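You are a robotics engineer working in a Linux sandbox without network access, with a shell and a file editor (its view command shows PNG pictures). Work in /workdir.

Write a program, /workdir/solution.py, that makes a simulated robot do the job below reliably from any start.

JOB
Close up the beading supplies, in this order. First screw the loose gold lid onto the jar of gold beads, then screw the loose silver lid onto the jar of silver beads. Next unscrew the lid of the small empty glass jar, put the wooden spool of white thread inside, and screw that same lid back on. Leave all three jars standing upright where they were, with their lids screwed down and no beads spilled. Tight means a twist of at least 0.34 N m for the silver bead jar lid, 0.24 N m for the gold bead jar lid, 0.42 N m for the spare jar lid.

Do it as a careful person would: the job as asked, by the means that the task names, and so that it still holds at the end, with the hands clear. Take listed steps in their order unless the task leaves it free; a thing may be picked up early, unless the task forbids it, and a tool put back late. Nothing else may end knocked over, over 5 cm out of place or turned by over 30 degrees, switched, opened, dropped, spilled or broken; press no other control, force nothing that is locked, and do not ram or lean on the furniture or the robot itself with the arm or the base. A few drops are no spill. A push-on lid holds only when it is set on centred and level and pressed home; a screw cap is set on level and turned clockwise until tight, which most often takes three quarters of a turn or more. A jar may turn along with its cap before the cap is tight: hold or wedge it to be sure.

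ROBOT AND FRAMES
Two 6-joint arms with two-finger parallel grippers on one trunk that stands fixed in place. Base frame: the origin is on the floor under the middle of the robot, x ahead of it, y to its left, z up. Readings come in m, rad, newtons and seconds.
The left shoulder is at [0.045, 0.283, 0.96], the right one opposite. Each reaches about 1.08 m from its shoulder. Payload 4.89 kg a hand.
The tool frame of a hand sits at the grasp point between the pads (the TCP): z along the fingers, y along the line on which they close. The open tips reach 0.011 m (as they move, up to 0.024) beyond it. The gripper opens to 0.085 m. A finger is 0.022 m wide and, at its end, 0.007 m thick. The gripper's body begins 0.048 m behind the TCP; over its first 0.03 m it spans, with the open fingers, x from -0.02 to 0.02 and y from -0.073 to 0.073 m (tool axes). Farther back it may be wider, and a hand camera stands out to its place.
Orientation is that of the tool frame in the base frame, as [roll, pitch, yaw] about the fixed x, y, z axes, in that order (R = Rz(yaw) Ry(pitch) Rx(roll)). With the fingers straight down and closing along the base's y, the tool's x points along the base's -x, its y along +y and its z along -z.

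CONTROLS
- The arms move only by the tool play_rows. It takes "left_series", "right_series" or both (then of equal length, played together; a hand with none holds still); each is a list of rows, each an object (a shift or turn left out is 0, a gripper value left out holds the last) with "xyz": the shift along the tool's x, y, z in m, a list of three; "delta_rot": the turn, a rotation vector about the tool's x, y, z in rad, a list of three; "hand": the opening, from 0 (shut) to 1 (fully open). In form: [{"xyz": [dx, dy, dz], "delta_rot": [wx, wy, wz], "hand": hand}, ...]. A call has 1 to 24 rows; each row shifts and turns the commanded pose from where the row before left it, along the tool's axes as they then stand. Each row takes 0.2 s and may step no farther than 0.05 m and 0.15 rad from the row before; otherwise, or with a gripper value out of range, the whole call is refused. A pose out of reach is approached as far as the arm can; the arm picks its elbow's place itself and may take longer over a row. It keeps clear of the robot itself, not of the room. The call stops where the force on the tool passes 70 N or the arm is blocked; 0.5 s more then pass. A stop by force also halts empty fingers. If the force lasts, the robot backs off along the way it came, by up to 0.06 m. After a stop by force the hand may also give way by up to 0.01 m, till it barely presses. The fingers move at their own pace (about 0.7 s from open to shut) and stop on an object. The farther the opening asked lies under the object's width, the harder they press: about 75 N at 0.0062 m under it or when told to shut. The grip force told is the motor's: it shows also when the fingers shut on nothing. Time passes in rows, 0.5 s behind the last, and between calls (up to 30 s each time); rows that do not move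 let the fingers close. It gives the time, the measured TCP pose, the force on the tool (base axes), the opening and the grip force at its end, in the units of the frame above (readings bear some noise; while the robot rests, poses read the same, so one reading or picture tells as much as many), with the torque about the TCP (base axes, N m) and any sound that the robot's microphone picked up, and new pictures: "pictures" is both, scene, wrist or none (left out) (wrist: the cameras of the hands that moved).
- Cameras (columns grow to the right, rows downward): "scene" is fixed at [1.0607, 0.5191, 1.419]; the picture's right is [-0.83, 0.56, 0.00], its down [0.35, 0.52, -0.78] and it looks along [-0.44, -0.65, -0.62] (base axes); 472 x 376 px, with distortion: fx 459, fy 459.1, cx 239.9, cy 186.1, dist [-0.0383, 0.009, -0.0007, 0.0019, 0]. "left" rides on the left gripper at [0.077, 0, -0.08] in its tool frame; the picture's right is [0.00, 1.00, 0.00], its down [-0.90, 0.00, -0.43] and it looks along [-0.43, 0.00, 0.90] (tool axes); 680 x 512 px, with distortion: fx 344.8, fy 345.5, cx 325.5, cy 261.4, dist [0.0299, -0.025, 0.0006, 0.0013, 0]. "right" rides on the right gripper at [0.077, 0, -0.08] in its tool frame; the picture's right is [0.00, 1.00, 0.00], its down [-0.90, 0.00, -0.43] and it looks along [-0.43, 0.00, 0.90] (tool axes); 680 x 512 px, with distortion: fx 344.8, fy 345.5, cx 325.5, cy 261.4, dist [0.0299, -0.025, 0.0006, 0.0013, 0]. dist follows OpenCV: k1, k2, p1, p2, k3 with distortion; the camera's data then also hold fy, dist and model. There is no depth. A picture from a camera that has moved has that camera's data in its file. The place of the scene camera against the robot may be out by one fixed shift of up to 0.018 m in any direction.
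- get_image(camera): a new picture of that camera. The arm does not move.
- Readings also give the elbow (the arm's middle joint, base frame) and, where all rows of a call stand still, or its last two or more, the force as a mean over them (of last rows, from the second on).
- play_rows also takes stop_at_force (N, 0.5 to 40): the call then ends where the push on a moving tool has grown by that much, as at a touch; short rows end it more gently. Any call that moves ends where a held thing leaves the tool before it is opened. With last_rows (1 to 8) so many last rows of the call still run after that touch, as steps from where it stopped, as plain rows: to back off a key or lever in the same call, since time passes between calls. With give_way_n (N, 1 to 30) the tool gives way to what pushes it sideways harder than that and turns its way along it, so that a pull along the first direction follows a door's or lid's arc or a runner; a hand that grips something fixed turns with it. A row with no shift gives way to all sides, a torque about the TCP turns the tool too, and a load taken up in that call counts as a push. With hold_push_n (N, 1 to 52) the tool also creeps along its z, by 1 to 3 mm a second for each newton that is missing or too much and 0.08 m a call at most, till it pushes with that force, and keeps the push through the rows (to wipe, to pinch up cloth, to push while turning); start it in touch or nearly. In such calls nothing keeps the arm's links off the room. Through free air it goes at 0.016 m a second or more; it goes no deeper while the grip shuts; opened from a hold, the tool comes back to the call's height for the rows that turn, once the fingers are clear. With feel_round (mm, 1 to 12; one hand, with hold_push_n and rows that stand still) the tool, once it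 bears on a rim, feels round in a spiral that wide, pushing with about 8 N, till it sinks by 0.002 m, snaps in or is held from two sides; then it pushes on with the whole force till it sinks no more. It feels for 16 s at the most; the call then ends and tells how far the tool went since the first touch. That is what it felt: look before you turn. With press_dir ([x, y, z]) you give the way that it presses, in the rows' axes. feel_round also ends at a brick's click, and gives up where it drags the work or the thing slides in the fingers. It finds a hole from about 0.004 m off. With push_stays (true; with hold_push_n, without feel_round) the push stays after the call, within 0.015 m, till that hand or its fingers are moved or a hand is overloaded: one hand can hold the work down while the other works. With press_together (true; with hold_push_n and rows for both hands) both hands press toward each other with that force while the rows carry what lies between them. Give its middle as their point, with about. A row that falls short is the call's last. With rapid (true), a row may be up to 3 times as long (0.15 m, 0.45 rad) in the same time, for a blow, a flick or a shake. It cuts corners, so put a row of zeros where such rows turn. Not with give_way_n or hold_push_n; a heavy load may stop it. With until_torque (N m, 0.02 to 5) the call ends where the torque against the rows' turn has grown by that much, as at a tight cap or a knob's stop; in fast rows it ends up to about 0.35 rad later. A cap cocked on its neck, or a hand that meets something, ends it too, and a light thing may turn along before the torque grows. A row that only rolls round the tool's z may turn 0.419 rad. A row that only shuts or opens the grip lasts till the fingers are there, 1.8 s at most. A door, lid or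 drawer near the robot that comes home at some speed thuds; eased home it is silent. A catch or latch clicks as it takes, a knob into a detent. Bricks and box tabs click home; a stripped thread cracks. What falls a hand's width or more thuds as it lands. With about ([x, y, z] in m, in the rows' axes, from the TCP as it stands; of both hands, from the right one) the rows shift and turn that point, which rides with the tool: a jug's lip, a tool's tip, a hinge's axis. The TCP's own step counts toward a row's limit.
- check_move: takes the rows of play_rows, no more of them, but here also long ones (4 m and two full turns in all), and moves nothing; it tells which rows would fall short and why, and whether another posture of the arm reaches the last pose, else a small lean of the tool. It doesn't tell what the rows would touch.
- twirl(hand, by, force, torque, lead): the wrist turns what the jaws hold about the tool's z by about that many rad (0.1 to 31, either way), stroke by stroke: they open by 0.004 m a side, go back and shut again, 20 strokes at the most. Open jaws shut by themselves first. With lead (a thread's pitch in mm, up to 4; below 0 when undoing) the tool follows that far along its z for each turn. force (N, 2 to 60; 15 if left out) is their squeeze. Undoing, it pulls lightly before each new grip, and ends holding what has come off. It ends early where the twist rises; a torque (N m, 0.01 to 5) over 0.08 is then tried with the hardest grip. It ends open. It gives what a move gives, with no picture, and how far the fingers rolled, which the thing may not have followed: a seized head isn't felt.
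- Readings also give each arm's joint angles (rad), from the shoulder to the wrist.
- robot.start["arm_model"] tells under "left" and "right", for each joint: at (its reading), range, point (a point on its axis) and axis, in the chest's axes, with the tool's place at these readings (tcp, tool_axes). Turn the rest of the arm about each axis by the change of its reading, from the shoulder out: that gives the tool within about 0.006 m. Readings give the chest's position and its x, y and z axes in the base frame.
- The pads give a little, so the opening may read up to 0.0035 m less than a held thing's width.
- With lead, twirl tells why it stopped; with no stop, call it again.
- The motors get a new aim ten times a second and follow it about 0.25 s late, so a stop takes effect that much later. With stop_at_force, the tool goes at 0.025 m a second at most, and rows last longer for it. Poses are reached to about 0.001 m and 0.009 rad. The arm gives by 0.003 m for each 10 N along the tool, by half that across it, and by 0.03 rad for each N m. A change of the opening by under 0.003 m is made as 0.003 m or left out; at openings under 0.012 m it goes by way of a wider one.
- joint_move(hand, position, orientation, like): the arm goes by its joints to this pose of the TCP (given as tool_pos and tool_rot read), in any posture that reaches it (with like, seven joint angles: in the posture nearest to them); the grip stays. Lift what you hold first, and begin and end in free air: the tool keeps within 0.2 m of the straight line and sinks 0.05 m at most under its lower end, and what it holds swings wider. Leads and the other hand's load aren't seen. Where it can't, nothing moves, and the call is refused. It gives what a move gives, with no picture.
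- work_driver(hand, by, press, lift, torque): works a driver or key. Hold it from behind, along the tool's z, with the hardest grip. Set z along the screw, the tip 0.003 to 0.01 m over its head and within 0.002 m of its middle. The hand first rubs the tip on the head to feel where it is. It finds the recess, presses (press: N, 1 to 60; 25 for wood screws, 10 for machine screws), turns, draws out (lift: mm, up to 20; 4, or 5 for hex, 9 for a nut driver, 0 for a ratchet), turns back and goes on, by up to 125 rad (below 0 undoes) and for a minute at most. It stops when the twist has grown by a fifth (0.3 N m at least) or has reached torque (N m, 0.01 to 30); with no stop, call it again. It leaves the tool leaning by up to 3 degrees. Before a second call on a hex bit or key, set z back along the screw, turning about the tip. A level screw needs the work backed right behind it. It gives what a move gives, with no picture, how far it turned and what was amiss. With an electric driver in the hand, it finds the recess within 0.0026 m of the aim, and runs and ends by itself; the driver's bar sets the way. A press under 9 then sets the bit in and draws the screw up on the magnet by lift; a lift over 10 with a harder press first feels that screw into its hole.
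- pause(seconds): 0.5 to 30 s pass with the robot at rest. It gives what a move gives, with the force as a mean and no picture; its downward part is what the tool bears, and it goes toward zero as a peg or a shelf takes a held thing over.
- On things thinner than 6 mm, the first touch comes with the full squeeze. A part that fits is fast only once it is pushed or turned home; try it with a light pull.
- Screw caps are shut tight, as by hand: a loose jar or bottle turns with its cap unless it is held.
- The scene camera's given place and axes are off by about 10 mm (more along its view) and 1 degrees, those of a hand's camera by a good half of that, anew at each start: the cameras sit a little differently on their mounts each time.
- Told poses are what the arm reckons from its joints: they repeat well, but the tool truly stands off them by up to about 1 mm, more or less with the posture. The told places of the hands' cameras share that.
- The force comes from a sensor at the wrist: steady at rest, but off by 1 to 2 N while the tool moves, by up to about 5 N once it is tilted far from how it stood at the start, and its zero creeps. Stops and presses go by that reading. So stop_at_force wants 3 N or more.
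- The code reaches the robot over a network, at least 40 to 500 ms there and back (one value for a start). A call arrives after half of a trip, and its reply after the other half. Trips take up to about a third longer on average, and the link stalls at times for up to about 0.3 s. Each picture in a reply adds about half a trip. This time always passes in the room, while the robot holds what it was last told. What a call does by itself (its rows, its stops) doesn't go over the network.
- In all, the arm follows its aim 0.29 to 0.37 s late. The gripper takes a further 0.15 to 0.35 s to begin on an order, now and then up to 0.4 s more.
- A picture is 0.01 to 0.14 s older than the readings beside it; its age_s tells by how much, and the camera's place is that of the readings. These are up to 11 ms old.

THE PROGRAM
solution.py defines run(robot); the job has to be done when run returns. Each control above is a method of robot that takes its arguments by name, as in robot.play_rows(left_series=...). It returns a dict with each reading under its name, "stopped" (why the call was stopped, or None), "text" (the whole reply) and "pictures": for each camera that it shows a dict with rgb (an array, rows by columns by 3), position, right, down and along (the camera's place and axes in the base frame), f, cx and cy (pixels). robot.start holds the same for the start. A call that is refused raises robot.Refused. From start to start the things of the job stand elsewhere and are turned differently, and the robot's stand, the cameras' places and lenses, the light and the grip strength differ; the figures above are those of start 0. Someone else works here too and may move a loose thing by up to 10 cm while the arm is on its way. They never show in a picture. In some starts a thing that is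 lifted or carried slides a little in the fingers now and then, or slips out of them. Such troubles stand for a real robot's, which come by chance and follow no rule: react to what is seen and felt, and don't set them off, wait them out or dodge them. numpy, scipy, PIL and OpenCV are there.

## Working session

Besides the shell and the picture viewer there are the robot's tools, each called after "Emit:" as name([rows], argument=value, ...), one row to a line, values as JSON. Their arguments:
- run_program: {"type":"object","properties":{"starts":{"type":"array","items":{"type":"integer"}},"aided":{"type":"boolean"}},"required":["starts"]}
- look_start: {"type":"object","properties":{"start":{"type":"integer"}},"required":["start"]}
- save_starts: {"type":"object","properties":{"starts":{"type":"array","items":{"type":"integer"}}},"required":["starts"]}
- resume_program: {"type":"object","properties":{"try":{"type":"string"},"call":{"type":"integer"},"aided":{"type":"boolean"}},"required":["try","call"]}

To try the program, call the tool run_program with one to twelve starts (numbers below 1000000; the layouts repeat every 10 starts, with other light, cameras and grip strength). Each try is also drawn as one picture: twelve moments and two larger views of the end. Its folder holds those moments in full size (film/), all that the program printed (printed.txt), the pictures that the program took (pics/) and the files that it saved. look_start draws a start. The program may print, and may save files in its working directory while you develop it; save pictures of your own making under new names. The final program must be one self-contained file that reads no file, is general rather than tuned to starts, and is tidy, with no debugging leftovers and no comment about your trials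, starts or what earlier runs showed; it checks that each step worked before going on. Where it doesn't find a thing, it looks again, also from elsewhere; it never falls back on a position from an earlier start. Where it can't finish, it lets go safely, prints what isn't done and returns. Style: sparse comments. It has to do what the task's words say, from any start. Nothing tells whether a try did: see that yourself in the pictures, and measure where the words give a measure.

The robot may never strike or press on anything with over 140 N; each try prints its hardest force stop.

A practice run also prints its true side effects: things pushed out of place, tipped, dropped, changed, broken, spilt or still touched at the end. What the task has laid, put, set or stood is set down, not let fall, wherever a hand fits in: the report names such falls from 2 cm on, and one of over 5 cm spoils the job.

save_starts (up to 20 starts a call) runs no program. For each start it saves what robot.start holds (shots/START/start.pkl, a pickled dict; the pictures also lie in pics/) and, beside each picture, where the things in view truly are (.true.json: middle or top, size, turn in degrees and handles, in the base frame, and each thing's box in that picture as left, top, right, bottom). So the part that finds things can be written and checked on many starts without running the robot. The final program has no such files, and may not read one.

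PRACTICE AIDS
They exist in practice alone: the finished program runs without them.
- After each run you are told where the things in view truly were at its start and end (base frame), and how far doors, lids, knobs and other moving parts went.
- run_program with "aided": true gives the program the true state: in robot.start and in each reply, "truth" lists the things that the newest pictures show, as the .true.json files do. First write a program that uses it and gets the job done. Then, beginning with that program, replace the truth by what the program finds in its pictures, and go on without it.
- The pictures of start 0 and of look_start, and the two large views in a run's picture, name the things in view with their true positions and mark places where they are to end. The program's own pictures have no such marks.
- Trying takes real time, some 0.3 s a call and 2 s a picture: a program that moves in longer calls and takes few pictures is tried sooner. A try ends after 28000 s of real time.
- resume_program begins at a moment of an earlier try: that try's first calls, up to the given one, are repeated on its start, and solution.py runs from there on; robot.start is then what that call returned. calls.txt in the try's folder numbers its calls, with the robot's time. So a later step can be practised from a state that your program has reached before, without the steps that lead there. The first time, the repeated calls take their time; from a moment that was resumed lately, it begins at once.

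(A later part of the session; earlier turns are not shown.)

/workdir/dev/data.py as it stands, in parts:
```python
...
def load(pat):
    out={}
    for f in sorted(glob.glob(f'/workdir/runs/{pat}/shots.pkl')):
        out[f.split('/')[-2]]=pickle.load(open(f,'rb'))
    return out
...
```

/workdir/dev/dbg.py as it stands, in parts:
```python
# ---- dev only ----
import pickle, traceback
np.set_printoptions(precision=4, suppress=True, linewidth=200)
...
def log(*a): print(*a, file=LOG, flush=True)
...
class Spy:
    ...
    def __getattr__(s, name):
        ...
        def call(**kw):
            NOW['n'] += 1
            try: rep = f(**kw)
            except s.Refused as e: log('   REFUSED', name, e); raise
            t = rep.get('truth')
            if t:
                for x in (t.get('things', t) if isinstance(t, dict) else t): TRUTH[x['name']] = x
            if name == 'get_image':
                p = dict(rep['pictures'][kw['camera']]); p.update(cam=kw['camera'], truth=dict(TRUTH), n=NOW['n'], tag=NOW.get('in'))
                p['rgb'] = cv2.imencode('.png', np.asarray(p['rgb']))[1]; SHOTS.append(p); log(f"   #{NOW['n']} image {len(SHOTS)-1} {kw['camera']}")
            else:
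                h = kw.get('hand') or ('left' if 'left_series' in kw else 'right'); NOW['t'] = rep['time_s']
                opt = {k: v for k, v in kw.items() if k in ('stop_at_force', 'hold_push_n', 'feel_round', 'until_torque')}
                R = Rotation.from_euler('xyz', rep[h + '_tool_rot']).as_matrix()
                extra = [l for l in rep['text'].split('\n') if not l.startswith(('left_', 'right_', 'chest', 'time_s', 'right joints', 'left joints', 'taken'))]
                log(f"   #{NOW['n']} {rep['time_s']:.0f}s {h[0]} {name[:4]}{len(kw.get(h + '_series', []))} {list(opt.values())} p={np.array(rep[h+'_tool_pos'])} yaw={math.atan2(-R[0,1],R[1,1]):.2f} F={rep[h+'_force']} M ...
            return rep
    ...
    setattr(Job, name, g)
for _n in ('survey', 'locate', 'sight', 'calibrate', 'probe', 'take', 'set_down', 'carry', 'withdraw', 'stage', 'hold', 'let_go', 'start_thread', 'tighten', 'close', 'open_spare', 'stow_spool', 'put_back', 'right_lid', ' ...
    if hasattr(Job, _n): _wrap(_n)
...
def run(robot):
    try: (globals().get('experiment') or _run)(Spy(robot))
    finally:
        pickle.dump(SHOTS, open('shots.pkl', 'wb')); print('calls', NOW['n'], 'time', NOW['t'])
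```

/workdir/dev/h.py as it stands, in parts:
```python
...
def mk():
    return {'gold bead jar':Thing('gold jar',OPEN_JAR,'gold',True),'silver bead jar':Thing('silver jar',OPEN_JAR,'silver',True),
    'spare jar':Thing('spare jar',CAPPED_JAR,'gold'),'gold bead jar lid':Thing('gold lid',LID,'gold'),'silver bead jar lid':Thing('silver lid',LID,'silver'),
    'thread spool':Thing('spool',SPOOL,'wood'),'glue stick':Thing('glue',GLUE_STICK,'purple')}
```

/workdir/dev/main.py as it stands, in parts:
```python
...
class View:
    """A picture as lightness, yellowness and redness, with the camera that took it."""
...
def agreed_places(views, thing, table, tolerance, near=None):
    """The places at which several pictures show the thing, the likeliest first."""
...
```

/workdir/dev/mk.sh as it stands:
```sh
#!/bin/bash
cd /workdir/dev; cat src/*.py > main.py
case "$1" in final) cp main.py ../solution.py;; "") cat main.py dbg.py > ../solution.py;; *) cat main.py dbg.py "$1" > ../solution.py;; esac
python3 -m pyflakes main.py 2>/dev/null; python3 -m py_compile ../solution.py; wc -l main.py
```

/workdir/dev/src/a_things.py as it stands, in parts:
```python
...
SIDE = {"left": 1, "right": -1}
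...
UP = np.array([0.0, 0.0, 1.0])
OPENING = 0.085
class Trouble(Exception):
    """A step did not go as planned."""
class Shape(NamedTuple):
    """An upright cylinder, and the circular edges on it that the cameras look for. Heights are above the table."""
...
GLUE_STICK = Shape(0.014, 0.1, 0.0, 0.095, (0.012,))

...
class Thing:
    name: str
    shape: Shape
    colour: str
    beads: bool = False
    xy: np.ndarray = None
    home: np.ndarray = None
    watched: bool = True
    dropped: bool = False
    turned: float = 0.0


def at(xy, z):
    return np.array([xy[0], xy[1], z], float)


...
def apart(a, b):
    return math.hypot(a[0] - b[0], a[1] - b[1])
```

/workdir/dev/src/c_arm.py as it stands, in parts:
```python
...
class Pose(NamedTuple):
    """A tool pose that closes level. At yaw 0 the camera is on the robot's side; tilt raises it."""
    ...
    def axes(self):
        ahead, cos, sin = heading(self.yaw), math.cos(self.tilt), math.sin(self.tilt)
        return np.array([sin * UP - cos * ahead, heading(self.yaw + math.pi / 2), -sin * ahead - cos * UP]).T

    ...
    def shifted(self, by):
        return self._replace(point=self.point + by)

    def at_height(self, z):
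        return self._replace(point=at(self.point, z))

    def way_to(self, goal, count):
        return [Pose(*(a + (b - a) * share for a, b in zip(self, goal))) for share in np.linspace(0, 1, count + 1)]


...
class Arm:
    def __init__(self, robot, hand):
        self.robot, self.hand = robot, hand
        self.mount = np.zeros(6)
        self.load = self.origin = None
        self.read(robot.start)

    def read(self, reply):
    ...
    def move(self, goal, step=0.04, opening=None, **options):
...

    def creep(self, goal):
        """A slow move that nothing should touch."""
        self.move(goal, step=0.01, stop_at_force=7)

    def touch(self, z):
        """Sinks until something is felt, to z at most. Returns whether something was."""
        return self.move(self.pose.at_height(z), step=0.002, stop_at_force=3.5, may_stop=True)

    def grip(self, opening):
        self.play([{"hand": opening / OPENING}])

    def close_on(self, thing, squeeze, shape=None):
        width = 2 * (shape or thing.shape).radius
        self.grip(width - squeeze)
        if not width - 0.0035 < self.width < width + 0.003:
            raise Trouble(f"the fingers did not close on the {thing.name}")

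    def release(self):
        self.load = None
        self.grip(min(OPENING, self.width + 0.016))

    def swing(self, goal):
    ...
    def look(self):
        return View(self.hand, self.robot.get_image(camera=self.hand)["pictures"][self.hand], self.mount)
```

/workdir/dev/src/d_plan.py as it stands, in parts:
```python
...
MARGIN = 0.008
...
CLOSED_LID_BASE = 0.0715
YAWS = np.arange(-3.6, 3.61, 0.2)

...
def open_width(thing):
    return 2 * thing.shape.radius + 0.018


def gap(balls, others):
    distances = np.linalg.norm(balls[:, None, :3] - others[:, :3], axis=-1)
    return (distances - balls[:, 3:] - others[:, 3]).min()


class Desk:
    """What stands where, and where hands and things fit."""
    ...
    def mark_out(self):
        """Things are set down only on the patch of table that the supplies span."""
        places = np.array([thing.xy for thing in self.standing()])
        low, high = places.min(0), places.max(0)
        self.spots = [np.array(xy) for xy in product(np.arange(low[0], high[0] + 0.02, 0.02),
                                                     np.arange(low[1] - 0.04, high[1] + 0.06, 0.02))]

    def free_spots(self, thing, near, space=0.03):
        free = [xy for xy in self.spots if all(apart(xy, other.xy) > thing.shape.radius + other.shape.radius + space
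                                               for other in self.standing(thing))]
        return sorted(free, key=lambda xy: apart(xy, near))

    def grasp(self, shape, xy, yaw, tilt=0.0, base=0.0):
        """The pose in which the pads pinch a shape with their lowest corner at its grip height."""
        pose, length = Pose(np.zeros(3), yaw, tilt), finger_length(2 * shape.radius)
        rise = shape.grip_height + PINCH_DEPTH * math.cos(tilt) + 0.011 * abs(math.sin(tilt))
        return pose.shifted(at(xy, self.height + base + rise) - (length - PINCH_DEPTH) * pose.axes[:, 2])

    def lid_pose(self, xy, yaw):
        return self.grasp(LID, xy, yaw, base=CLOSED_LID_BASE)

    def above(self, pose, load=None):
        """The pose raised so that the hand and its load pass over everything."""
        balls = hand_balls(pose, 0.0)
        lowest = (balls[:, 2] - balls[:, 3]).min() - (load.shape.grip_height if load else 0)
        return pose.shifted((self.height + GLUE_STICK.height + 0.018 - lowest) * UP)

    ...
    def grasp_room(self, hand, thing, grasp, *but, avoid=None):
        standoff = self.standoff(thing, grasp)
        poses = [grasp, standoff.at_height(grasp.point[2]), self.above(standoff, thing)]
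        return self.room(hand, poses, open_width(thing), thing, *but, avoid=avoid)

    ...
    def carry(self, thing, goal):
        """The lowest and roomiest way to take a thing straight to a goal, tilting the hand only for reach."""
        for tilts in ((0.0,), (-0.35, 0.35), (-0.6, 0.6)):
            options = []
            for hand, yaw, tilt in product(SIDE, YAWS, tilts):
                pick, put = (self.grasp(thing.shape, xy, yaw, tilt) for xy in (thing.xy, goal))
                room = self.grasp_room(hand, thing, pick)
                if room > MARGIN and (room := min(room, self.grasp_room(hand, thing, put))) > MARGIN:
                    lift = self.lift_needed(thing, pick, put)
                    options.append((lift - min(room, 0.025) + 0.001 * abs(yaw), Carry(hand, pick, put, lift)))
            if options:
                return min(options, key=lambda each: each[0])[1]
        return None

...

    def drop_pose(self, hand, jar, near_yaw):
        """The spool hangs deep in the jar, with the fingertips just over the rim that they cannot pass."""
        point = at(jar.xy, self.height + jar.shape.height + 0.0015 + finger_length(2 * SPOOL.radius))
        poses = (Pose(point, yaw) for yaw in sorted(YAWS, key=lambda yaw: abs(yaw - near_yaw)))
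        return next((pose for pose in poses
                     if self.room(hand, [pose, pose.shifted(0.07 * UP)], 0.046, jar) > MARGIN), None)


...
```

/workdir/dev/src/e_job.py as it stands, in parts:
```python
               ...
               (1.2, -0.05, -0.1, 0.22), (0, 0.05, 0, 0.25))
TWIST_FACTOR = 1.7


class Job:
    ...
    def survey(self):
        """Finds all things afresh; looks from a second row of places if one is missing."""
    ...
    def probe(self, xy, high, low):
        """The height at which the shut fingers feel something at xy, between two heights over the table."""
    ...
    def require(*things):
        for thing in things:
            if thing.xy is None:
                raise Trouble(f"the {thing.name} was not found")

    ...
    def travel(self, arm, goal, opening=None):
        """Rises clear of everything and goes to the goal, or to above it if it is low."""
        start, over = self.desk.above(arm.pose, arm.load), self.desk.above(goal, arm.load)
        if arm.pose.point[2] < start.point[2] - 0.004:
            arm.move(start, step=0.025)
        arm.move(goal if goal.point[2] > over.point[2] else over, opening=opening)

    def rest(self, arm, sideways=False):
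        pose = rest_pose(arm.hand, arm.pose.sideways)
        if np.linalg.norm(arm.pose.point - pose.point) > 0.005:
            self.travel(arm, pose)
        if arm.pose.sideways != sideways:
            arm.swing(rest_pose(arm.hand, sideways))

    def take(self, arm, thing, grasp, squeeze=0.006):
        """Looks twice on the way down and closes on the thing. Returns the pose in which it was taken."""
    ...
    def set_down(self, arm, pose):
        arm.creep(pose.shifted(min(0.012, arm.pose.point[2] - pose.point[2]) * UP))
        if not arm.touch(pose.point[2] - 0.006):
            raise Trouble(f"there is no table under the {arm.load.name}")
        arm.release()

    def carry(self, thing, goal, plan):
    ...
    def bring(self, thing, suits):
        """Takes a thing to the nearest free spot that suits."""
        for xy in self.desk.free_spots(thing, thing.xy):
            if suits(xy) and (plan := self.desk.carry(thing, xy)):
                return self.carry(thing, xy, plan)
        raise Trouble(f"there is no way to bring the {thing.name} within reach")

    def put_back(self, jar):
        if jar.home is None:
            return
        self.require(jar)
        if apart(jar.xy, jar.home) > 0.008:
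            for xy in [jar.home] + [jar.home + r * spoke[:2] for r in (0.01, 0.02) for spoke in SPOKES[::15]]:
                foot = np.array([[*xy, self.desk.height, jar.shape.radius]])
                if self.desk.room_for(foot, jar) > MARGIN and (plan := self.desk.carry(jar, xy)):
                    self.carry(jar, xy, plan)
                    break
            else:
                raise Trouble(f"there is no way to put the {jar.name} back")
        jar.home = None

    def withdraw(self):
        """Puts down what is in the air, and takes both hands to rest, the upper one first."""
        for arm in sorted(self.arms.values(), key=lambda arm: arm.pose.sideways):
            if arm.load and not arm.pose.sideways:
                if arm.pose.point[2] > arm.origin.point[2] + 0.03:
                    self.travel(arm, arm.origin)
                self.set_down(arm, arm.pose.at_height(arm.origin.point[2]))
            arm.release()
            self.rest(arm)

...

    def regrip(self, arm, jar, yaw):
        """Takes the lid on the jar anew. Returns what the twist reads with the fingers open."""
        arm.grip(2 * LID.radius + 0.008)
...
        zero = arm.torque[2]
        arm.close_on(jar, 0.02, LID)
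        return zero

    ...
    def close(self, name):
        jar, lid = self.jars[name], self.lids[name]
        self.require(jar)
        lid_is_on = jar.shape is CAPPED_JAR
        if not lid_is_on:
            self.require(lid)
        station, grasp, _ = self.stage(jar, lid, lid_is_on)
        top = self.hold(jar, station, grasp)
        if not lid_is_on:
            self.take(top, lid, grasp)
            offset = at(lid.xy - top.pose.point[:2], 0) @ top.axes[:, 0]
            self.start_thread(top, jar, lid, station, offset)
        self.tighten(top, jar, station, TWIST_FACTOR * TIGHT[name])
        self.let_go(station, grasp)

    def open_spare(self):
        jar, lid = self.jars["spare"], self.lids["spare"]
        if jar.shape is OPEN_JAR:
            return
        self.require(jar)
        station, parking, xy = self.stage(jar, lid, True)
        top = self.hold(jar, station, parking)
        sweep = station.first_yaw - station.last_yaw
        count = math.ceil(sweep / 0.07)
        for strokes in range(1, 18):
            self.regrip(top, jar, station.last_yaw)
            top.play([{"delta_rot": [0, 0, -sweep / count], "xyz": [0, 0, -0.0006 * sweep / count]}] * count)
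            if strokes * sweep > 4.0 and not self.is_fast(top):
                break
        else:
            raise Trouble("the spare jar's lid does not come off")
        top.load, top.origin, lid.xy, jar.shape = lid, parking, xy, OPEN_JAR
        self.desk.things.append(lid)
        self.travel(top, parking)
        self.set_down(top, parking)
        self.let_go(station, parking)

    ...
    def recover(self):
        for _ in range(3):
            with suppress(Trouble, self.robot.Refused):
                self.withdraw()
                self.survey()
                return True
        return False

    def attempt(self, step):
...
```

View /workdir/runs/009_start0/film.png

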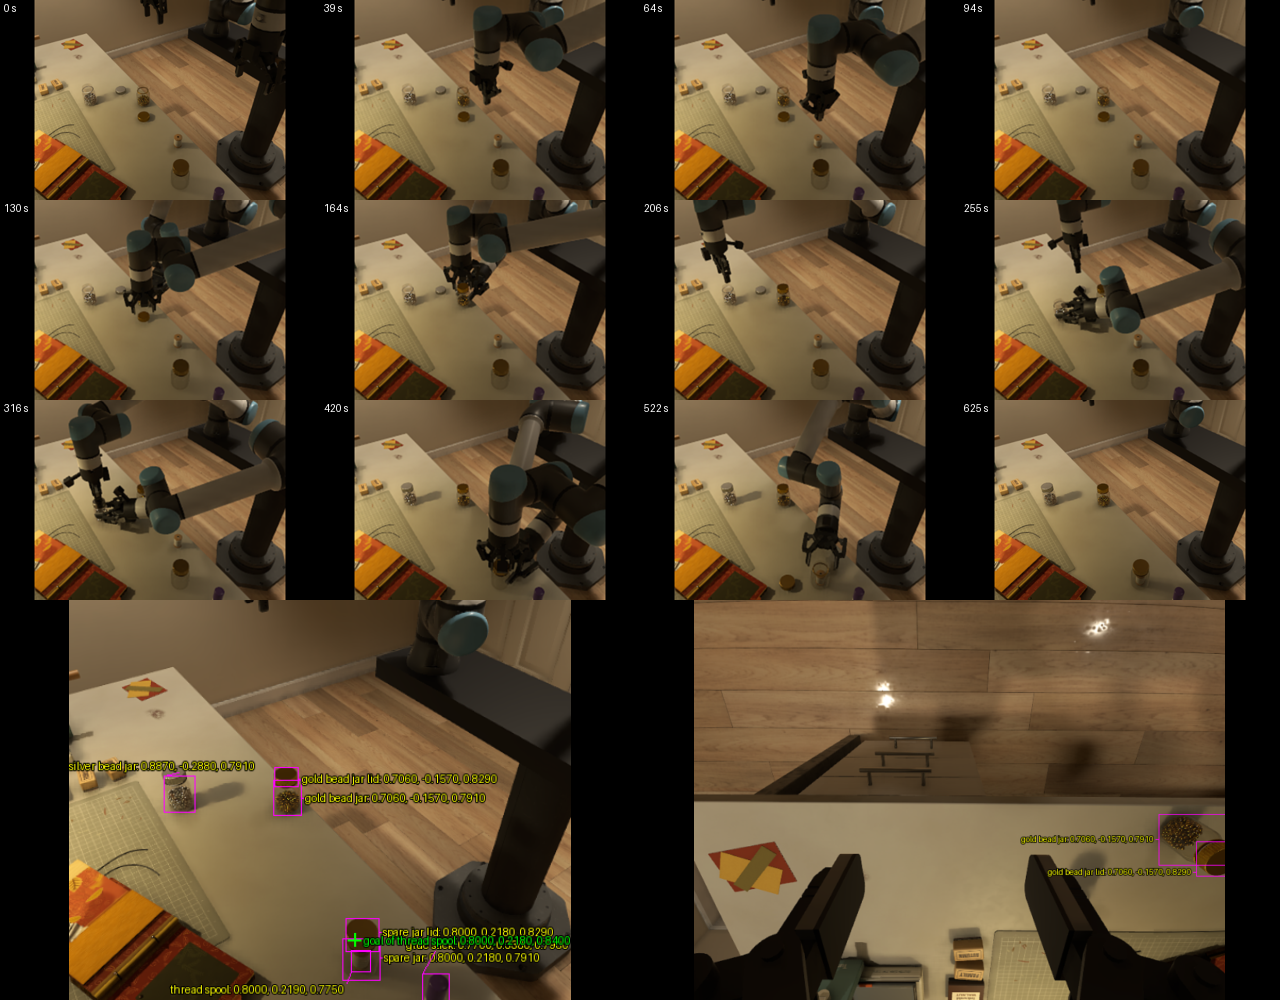

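```bash
cd /workdir/dev; python3 - <<'E'
f='src/a_things.py'; s=open(f).read()
s=s.replace("GLUE_STICK = ","LYING_SPOOL = Shape(0.014, 0.028, 0.003, 0.014, ())\nGLUE_STICK = ")
s=s.replace("    home: np.ndarray = None\n","    axis: float = None\n    home: np.ndarray = None\n"); open(f,'w').write(s)
f='src/c_arm.py'; s=open(f).read()
s=s.replace('''    def creep(self, goal):
        """A slow move that nothing should touch."""
        self.move(goal, step=0.01, stop_at_force=7)
''','''    def creep(self, goal):
        """A slow and exact move that nothing should touch."""
        self.move(goal, step=0.01, stop_at_force=7)
        if np.linalg.norm(self.pose.point - goal.point) > 0.0013:
            self.move(goal, stop_at_force=7)
''')
s=s.replace('''    def release(self):
        self.load = None
        self.grip(min(OPENING, self.width + 0.016))
''','''    def release(self, by=0.016):
        self.load = None
        if self.gripping:
            self.grip(min(OPENING, self.width + by))
            self.gripping = False
''')
s=s.replace('''        self.grip(width - squeeze)
''','''        self.gripping = True
        self.grip(width - squeeze)
''')
s=s.replace("        self.load = self.origin = None\n","        self.load = self.origin = None\n        self.gripping = False\n")
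open(f,'w').write(s)
f='src/d_plan.py'; s=open(f).read()
s=s.replace("YAWS = np","TIP_TILTS = (0.96, 0.96 - math.pi / 2)\nYAWS = np")
s=s.replace('''def gap(balls''','''def grasp_yaws(thing):
    return YAWS if thing.axis is None else thing.axis + math.pi * np.arange(-2, 3)


def gap(balls''')
s=s.replace("in product(SIDE, YAWS, tilts):","in product(SIDE, grasp_yaws(thing), tilts):")
s=s.replace('''    def drop_pose(''','''    def tipped(self, pose, xy, middle, new_middle):
        """The pose that has turned a held thing by a quarter, the height of its middle changing as given."""
        turned = pose._replace(tilt=sum(TIP_TILTS) - pose.tilt)
        offset = pose.axes.T @ (pose.point - at(xy, self.height + middle))
        return turned._replace(point=at(xy, self.height + new_middle) + turned.axes @ offset)

    def righting(self, thing, xy):
        """A hand and its quarter turns that right a thing: one for a lying spool, two for an upturned lid."""
        options = []
        for hand, yaw in product(SIDE, grasp_yaws(thing)):
            first, last = (self.grasp(thing.shape, xy, yaw, tilt) for tilt in TIP_TILTS)
            if thing.shape is LID:
                heights = xy, LID.height / 2, LID.radius
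                turns = [(first, self.tipped(first, *heights)), (self.tipped(last, *heights), last)]
            else:
                turns = [(first, self.tipped(first, xy, SPOOL.radius, SPOOL.height / 2))]
            room = self.grasp_room(hand, thing, first)
            if room > MARGIN:
                way = first.way_to(last, 4) + [*chain(*turns), self.above(last)]
                options.append((min(room, self.room(hand, way, open_width(thing), thing)), hand, turns))
        best = max(options, key=lambda each: each[0], default=[0])
        return best[1:] if best[0] > MARGIN else None

    def drop_pose(''')
open(f,'w').write(s)
f='src/e_job.py'; s=open(f).read()
s=s.replace('''    def put_back(self, jar):''','''    def turn_over(self, thing):
        if not self.desk.righting(thing, thing.xy):
            self.bring(thing, partial(self.desk.righting, thing))
        hand, turns = self.desk.righting(thing, thing.xy)
        arm = self.arms[hand]
        shift = self.take(arm, thing, turns[0][0]).point - turns[0][0].point
        for pick, put in turns:
            if not arm.load:
                arm.move(pick.shifted(shift))
                arm.close_on(thing, 0.006)
                arm.load, arm.origin = thing, arm.pose
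            arm.move(pick.shifted(shift + 0.028 * UP), step=0.01)
            arm.move(put.shifted(shift + 0.028 * UP))
            self.set_down(arm, put.shifted(shift))
        self.rest(arm)

    def right_lid(self, lid):
        """Feels whether a lid that fell lies hollow side up, and turns it over if so."""
        for _ in range(3):
            self.require(lid)
            top = self.probe(lid.xy, LID.height + 0.008, -0.004)
            if top is None:
                self.bring(lid, lambda xy: self.desk.free_spots(lid, xy, 0.06)[0] is xy)
            elif top > self.desk.height + 0.6 * LID.height:
                lid.dropped = False
                return
            else:
                self.turn_over(lid)
                self.survey()
        raise Trouble(f"the {lid.name} does not lie the right way up")

    def put_back(self, jar):''')
s=s.replace('''            if arm.load and not arm.pose.sideways:
                if arm.pose.point[2] > arm.origin.point[2] + 0.03:
                    self.travel(arm, arm.origin)
                self.set_down(arm, arm.pose.at_height(arm.origin.point[2]))
''','''            if arm.load and not arm.pose.sideways:
                if arm.pose.point[2] > arm.origin.point[2] + 0.01:
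                    self.travel(arm, arm.origin)
                self.set_down(arm, arm.pose.at_height(arm.origin.point[2]))
''')
s=s.replace('''    def regrip(self, arm, jar, yaw):''','''    def regrip(self, arm, jar, yaw, raised=0.0):''')
s=s.replace('''        arm.grip(2 * LID.radius + 0.008)
        arm.move(self.desk.lid_pose(jar.xy, yaw), step=0.01)
''','''        arm.release(by=0.01)
        arm.creep(self.desk.lid_pose(jar.xy, yaw).shifted(raised * UP))
''')
s=s.replace("self.regrip(top, jar, station.last_yaw)","self.regrip(top, jar, station.last_yaw, min(0.0025, PITCH * sweep * (strokes - 1)))").replace("-0.0006 * sweep / count","-PITCH * sweep / count")
s=s.replace("TWIST_FACTOR = 1.7\n","TWIST_FACTOR = 1.7\nPITCH = 0.0006\n")
s=s.replace('''            self.require(lid)
        station, grasp, _''','''            self.require(lid)
            if lid.dropped:
                self.right_lid(lid)
        station, grasp, _''')
open(f,'w').write(s)
s=open('dbg.py').read()
s=s.replace("'right_spool', 'quarter_turn'","'turn_over', 'bring'").replace("import pickle, traceback","import pickle, time, resource; T0 = time.time()")
s=s.replace("print('calls', NOW['n'], 'time', NOW['t'])","log('calls', NOW['n'], 'time', NOW['t'], 'real', time.time() - T0, 'cpu', time.process_time(), 'rss', resource.getrusage(0).ru_maxrss)")
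s=s.replace("{rep['time_s']:.0f}s {h[0]}","{rep['time_s']:.0f}s/{time.time()-T0:.0f} {h[0]}")
open('dbg.py','w').write(s)
E
cat > x1.py <<'E'
def experiment(robot):
    job = Job(robot); desk = job.desk
    job.attempt(job.get_bearings)
    def tr():
        robot.get_image(camera='scene'); log('TRUTH', T('lid', 'spool'))
    for n in ('gold', 'silver'):
        try: job.turn_over(job.lids[n])
        except Trouble as e: print(n, e); job.recover()
        tr()
    def lay():
        sp = job.spool
        def plan(xy):
            best = None
            for hand, yaw in product(SIDE, YAWS):
                lie = desk.grasp(LYING_SPOOL, xy, yaw, TIP_TILTS[0]); up = desk.tipped(lie, xy, 0.014, 0.021)
                r = min(desk.grasp_room(hand, sp, up), desk.room(hand, up.way_to(lie, 4) + [desk.above(lie)], 0.046, sp))
                if r > 0.012 and (best is None or r > best[0]): best = r, hand, up, lie
            return best
        if not plan(sp.xy): job.bring(sp, plan)
        _, hand, up, lie = plan(sp.xy); arm = job.arms[hand]
        job.travel(arm, up, 0.046); arm.creep(up); arm.grip(0.02); arm.gripping = True; log('WIDTH', arm.width)
        arm.move(up.shifted(0.028 * UP)); arm.move(lie.shifted(0.028 * UP)); arm.creep(lie.shifted(0.01 * UP)); arm.touch(lie.point[2] - 0.005); arm.release()
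        job.travel(arm, Pose(at(sp.xy, 0.9), 0.0), 0.046); NOW['in'] = 'lying'; arm.look()
        job.travel(arm, Pose(at(sp.xy, 0.9), 1.2)); arm.look(); job.rest(arm)
    try: lay()
    except Trouble as e: print('spool', e); job.withdraw()
    tr(); desk.things.remove(job.spool); sp = job.spool
    job.survey(); desk.things.append(sp); sp.watched = False
    job.survey = lambda: None
    try:
        job.right_lid(job.lids['silver'])
    except Trouble as e: print('right', e); job.withdraw()
    tr()
E
./mk.sh x1.py; cat > t.py <<'E'
from h import *
import time,resource
L=pickle.load(open('layouts.pkl','rb')); rng=np.random.default_rng(0)
for i in range(10):
    T=mk()
    for n,t in T.items(): t.xy=L[i][n].copy()
    d=Desk(list(T.values())); d.mark_out(); s=''; t0=time.time()
    for n in ('gold bead jar lid','silver bead jar lid','thread spool','thread spool','thread spool'):
        t=T[n]
        if 'spool' in n: t.shape=LYING_SPOOL; t.axis=rng.uniform(-1.57,1.57)
        for xy in [t.xy]+d.free_spots(t,t.xy):
            r=d.righting(t,xy)
            if r and (xy is t.xy or d.carry(t,xy)): s+=f'{n[:6]} {t.axis and round(t.axis,1)} {r[0]} {r[1][0][0].yaw:.1f} d={apart(xy,t.xy):.2f} | '; break
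        else: s+=f'{n[:6]} {t.axis} NONE | '
    print(i,s,f'{time.time()-t0:.0f}s')
ps=pickle.load(open('../runs/009_start0/shots.pkl','rb'))[:8]
for p in ps: p['rgb']=cv2.imdecode(p['rgb'],1)
print(resource.getrusage(0).ru_maxrss); vs=[View(p['cam'],p,np.zeros(6)) for p in ps]; t0=time.time()
for n,t in mk().items(): print(n,agreed_places(vs,t,0.75,0.025)[:4])
print(resource.getrusage(0).ru_maxrss,time.time()-t0)
E
python3 t.py
```

```text
1085 main.py
0 gold b None right 2.6 d=0.03 | silver None right -2.6 d=0.00 | thread 0.4 left -2.7 d=0.00 | thread -0.7 right 2.4 d=0.00 | thread -1.4 left 1.7 d=0.02 |  0s
1 gold b None left 2.0 d=0.16 | silver None right 2.8 d=0.00 | thread -1.5 left 1.6 d=0.02 | thread 1.0 left -2.2 d=0.00 | thread 1.3 left 1.3 d=0.00 |  1s
2 gold b None right -2.6 d=0.00 | silver None right 2.6 d=0.03 | thread 0.3 right -2.8 d=0.26 | thread 0.7 right -2.4 d=0.26 | thread 0.13698247320142776 NONE |  1s
3 gold b None right -0.8 d=0.10 | silver None right 2.4 d=0.00 | thread 1.3661274106935923 NONE | thread 0.9917801599416112 NONE | thread -1.561401109465735 NONE |  1s
4 gold b None left -2.2 d=0.04 | silver None right 2.8 d=0.00 | thread 1.1 left -2.0 d=0.28 | thread -1.5 left 1.7 d=0.04 | thread 0.7211181017900243 NONE |  1s
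5 gold b None left -2.2 d=0.03 | silver None right -2.6 d=0.00 | thread -1.0 right -1.0 d=0.44 | thread 1.1 left -2.0 d=0.28 | thread 0.13018823158214787 NONE |  1s
6 gold b None right -2.0 d=0.00 | silver None right 2.2 d=0.00 | thread -0.6 right 2.5 d=0.01 | thread -0.24276212543935238 NONE | thread -1.5 right -1.5 d=0.00 |  0s
7 gold b None right 2.4 d=0.00 | silver None right 2.8 d=0.00 | thread -1.2 left 2.0 d=0.07 | thread 0.5 right -2.6 d=0.34 | thread 0.4621750663431452 NONE |  1s
8 gold b None right 2.8 d=0.02 | silver None right -2.4 d=0.00 | thread 0.4 left -2.8 d=0.19 | thread -0.4 right 2.8 d=0.43 | thread 1.6 left 1.6 d=0.18 |  1s
9 gold b None right 3.0 d=0.03 | silver None right 2.8 d=0.02 | thread 1.5 left 1.5 d=0.00 | thread 0.6 left 0.6 d=0.00 | thread 0.5 left 0.5 d=0.00 |  0s
114084
gold bead jar [array([ 0.7036, -0.1579]), array([ 0.7036, -0.1579]), array([ 0.7036, -0.1579]), array([ 0.7036, -0.1579])]
silver bead jar [array([ 0.8853, -0.2924]), array([ 0.8853, -0.2924]), array([ 0.8853, -0.2924]), array([ 0.8853, -0.2924])]
spare jar [array([0.8028, 0.2182]), array([0.8028, 0.2182]), array([0.8028, 0.2182]), array([0.8028, 0.2182])]
gold bead jar lid [array([ 0.7464, -0.0829]), array([ 0.7464, -0.0829]), array([ 0.7464, -0.0829]), array([0.9972, 0.4783])]
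silver bead jar lid [array([ 0.7449, -0.2847]), array([ 0.7449, -0.2847]), array([ 0.7449, -0.2847]), array([ 0.7449, -0.2847])]
thread spool [array([0.7213, 0.0999]), array([0.7213, 0.0999]), array([0.7213, 0.0999]), array([ 0.7006, -0.1613])]
glue stick [array([0.7733, 0.3381]), array([0.7733, 0.3381]), array([0.7716, 0.3412]), array([0.7733, 0.3381])]
202044 11.339335203170776
```

```bash
cd /workdir/dev; ls; wc -l src/*; cat mk.sh; cat src/a_things.py src/b_see.py
```

```text
data.py
dbg.py
e1.py
e2.py
e3.py
e4.py
e5.py
e6.py
fix.pkl
h.py
layouts.pkl
lib0.py
main.py
mk.sh
mont.py
see0.py
src
t.py
t2.py
t3.py
x1.py
   74 src/a_things.py
  167 src/b_see.py
  175 src/c_arm.py
  215 src/d_plan.py
  454 src/e_job.py
 1085 total
#!/bin/bash
cd /workdir/dev; cat src/*.py > main.py
case "$1" in final) cp main.py ../solution.py;; "") cat main.py dbg.py > ../solution.py;; *) cat main.py dbg.py "$1" > ../solution.py;; esac
python3 -m pyflakes main.py 2>/dev/null; python3 -m py_compile ../solution.py; wc -l main.py
"""Screws the lids onto the two bead jars, then shuts the spool of thread in the spare jar.

One hand holds a jar from the side while the other works its lid from above. Things are found by their round tops
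in the pictures of the hand cameras. When a step fails, both hands withdraw, look again and plan anew.
"""
import math
from contextlib import suppress
from dataclasses import dataclass
from functools import partial
from itertools import chain, product
from typing import NamedTuple

import cv2
import numpy as np
from scipy.ndimage import gaussian_filter1d, map_coordinates, maximum_filter
from scipy.optimize import least_squares
from scipy.spatial.transform import Rotation

TIGHT = {"gold": 0.24, "silver": 0.34, "spare": 0.42}
SIDE = {"left": 1, "right": -1}
OTHER = {"left": "right", "right": "left"}
UP = np.array([0.0, 0.0, 1.0])
OPENING = 0.085


class Trouble(Exception):
    """A step did not go as planned."""


class Shape(NamedTuple):
    """An upright cylinder, and the circular edges on it that the cameras look for. Heights are above the table."""
    radius: float
    height: float
    grip_height: float
    edge_height: float
    edge_radii: tuple


LID = Shape(0.023, 0.015, 0.003, 0.015, (0.0226,))
OPEN_JAR = Shape(0.027, 0.083, 0.028, 0.068, (0.0198, 0.023))
CAPPED_JAR = Shape(0.027, 0.086, 0.028, 0.0867, (0.0225,))
SPOOL = Shape(0.014, 0.042, 0.035, 0.0413, (0.014,))
LYING_SPOOL = Shape(0.014, 0.028, 0.003, 0.014, ())
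GLUE_STICK = Shape(0.014, 0.1, 0.0, 0.095, (0.012,))


@dataclass(eq=False)
class Thing:
    name: str
    shape: Shape
    colour: str
    beads: bool = False
    xy: np.ndarray = None
    axis: float = None
    home: np.ndarray = None
    watched: bool = True
    dropped: bool = False
    turned: float = 0.0


def at(xy, z):
    return np.array([xy[0], xy[1], z], float)


def heading(angle):
    return np.array([math.cos(angle), math.sin(angle), 0.0])


def wrap(angle):
    return (angle + math.pi) % math.tau - math.pi


def apart(a, b):
    return math.hypot(a[0] - b[0], a[1] - b[1])


# Seeing

TONES = np.array([[0.3, 0.5, 0.2], [0.8, 0.0, -0.8], [1.6, -1.6, 0.0]], np.float32)
SPOKES = np.array([heading(angle) for angle in np.linspace(0, math.tau, 120, endpoint=False)])
# Ranges of yellowness and redness, against those of the table.
TINTS = {"gold": ((0.17, 1.4), (0.1, 0.6)), "silver": ((-0.4, 0.15), (-0.25, 0.14)),
         "wood": ((0.15, 0.7), (0.17, 0.55)), "purple": ((-1.0, -0.05), (0.2, 1.0))}


class View:
    """A picture as lightness, yellowness and redness, with the camera that took it."""

    def __init__(self, hand, picture, mount):
        self.hand, self.picture = hand, picture
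        smooth = cv2.GaussianBlur(np.asarray(picture["rgb"], np.float32), (0, 0), 0.6)
        self.tones = np.log(smooth + 12) @ TONES.T
        self.remount(mount)

    def remount(self, mount):
        """Corrects the told camera place by a shift and a turn in the camera's own axes."""
        axes = np.column_stack([self.picture[key] for key in ("right", "down", "along")]).astype(float)
        self.eye = np.asarray(self.picture["position"], float) + axes @ mount[:3]
        self.axes = axes @ Rotation.from_rotvec(mount[3:]).as_matrix()

    def project(self, points):
        picture = self.picture
        local = (points - self.eye) @ self.axes
        x, y = np.clip(np.moveaxis(local[..., :2], -1, 0) / np.maximum(local[..., 2], 1e-3), -1.5, 1.5)
        k1, k2, p1, p2, k3 = picture.get("dist", np.zeros(5))
        rr = x * x + y * y
        gain = 1 + rr * (k1 + rr * (k2 + rr * k3))
        u = x * gain + 2 * p1 * x * y + p2 * (rr + 2 * x * x)
        v = y * gain + p1 * (rr + 2 * y * y) + 2 * p2 * x * y
        return np.stack([picture["cx"] + picture["f"] * u, picture["cy"] + picture.get("fy", picture["f"]) * v], -1)

    def sample(self, points):
        """The tones at a 2-d array of points, and which of the points are in the picture."""
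        pixels = self.project(points).astype(np.float32)
        inside = ((pixels > 1) & (pixels < np.array(self.tones.shape[1::-1]) - 2)).all(-1)
        return cv2.remap(self.tones, pixels, None, cv2.INTER_LINEAR, borderMode=cv2.BORDER_REPLICATE), inside

    def typical(self, points):
        tones, inside = self.sample(points)
        return np.median(tones[inside], 0) if inside.any() else np.full(3, np.nan)

    def roughness(self, points, share):
        lightness = self.sample(points)[0][..., 0]
        return np.quantile(abs(lightness - cv2.blur(lightness, (3, 3))), share)


def square(middle, half, step):
    line = np.arange(-round(half / step), round(half / step) + 1) * step
    return middle + np.stack(np.meshgrid(line, line, [0.0], indexing="ij"), -1)[:, :, 0]


def annulus(middle, inner, outer):
    return middle + SPOKES[::3, None] * np.linspace(inner, outer, 5)[:, None]


def circles(view, middle, reach, radii):
    """Middles and scores of the circles of these radii in a level plane, by how well edges run along them."""
    step = 0.001
    grid = square(middle, reach + 0.03, step)
    tones, inside = view.sample(grid)
    tones = cv2.GaussianBlur(tones, (0, 0), 0.8)
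    gx, gy = cv2.Sobel(tones, -1, 0, 1, scale=1 / 8), cv2.Sobel(tones, -1, 1, 0, scale=1 / 8)
    weight = inside / ((gx * gx + gy * gy).sum(-1) + 0.018 ** 2)
    field = [((gx * gx - gy * gy).sum(-1) * weight).astype(np.float32),
             ((2 * gx * gy).sum(-1) * weight).astype(np.float32)]
    x, y, _ = np.moveaxis(square(np.zeros(3), 0.028, step), -1, 0)
    score = 0
    for scale in (0.95, 1.0, 1.05):
        ring = sum(np.exp(-0.5 * ((np.hypot(x, y) - radius * scale) / (0.7 * step)) ** 2) for radius in radii)
        kernels = [ring / ring.sum() * wave(2 * np.arctan2(y, x)) for wave in (np.cos, np.sin)]
        score = np.maximum(score, sum(cv2.filter2D(part, -1, kernel, borderType=cv2.BORDER_CONSTANT)
                                      for part, kernel in zip(field, kernels)))
    peaks = (score == maximum_filter(score, 17)) & (score > 0.4) & (abs(grid - middle).max(-1) <= reach)
    return zip(grid[peaks], score[peaks])


def looks_like(view, thing, middle, table):
    radius = np.mean(thing.shape.edge_radii)
    ground = view.typical(annulus(at(middle, table), 0.045, 0.1))
    face = view.typical(annulus(middle, 0.45 * radius, 0.8 * radius))
    if thing.shape is SPOOL:
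        tone, right = face, np.linalg.norm(view.typical(annulus(middle, 0, 0.0015)) - face) > 0.25
    elif thing.shape is not OPEN_JAR:
        tone, right = face, view.roughness(square(middle, 0.55 * radius, radius / 12), 0.85) < 0.08
    elif thing.beads:
        pile = square(at(middle, table + 0.022), 0.014, 0.002)
        tone, right = view.typical(pile), view.roughness(pile, 0.5) > 0.045
    else:
        tone = view.typical(annulus(middle, radius - 0.001, radius + 0.001))
        right = tone[1] - face[1] > 0.1
    return right and all(low < tint < high for tint, (low, high) in zip((tone - ground)[1:], TINTS[thing.colour]))


def refine(view, middle, radii):
    """Fits circular edges to a fraction of a millimetre."""
    step, margin = 0.0002, 30
    along = np.arange(radii[0] - margin * step, radii[-1] + margin * step, step)
    for shift in (0.002, 0.0005):
        tones, inside = view.sample(middle + SPOKES[:, None] * along[:, None])
        tones = gaussian_filter1d(tones, 1.5, axis=0, mode="wrap")
        edge = inside * np.linalg.norm(gaussian_filter1d(tones, 1.5, axis=1, order=1), axis=-1)
        edge /= edge[:, 15:-15].max(1, keepdims=True) + 0.006
        shifts = np.linspace(-shift, shift, 15)
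        trials = np.array(list(product(shifts, shifts, np.linspace(-0.0008, 0.0008, 9))))
        offsets = trials[:, :2] @ SPOKES[:, :2].T + trials[:, 2:] - along[0]
        spokes = np.broadcast_to(np.arange(len(SPOKES)), offsets.shape)
        score = sum(map_coordinates(edge, [spokes, (radius + offsets) / step], order=1).sum(1) for radius in radii)
        middle = middle + at(trials[score.argmax()], 0)
    return middle


def sightings(view, thing, near, reach, table):
    """(score, place) of all that looks like the thing within reach of a place, the best first."""
    found = circles(view, at(near, table + thing.shape.edge_height), reach, thing.shape.edge_radii)
    found = [(score, middle) for middle, score in found if looks_like(view, thing, middle, table)]
    return sorted(found, key=lambda each: -each[0])


def measure(view, thing, near, reach, table):
    found = sightings(view, thing, near, reach, table)
    return refine(view, found[0][1], thing.shape.edge_radii)[:2] if found else None


def agreed_places(views, thing, table, tolerance, near=None):
    """The places at which several pictures show the thing, the likeliest first."""
    seen = [sightings(view, thing, view.eye + 0.3 * view.axes[:, 2], 0.3, table) if near is None
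            else sightings(view, thing, near, tolerance, table) for view in views]
    places = []
    for _, seed in chain(*seen):
        votes = [next((each for each in found if apart(each[1], seed) < tolerance), None) for found in seen]
        scores, points = zip(*filter(None, votes))
        support = np.prod(sorted([*scores, 0.4, 0.4])[-3:])
        if len(scores) > 1 and support > 0.1:
            places.append((support, np.average(points, 0, np.array(scores) ** 4)[:2]))
    return [place for _, place in sorted(places, key=lambda each: -each[0])]


def fit_mount(views, things, table, mount):
    """The correction of a camera's mount under which all its pictures agree, and the misses that remain."""
    places = np.array([thing.xy for thing in things])
    for reach in (0.03, 0.006):
        seen = []
        for view, (index, thing) in product(views, enumerate(things)):
            view.remount(mount)
            xy = measure(view, thing, places[index], reach, table)
            if xy is not None:
                point = at(xy, table + thing.shape.edge_height)
                seen.append((view, index, point[2], view.project(point)))

        def misses(x):
            for each in views:
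                each.remount(x[:6])
            pixels = [view.project(at(x[6 + 2 * index:], z)) - pixel for view, index, z, pixel in seen]
            return np.r_[np.ravel(pixels) / 0.7, x[:3] / 0.02, x[3:6] / 0.03, (x[6:] - places.ravel()) / 0.05]

        x = np.r_[mount, places.ravel()]
        for loss in ("soft_l1", "cauchy"):
            x = least_squares(misses, x, x_scale=0.01, loss=loss).x
        errors = np.linalg.norm(misses(x)[:2 * len(seen)].reshape(-1, 2), axis=1)
        mount, places = x[:6], x[6:].reshape(-1, 2)
    return mount, [(view, things[index]) for (view, index, _, _), error in zip(seen, errors) if error < 3]
```

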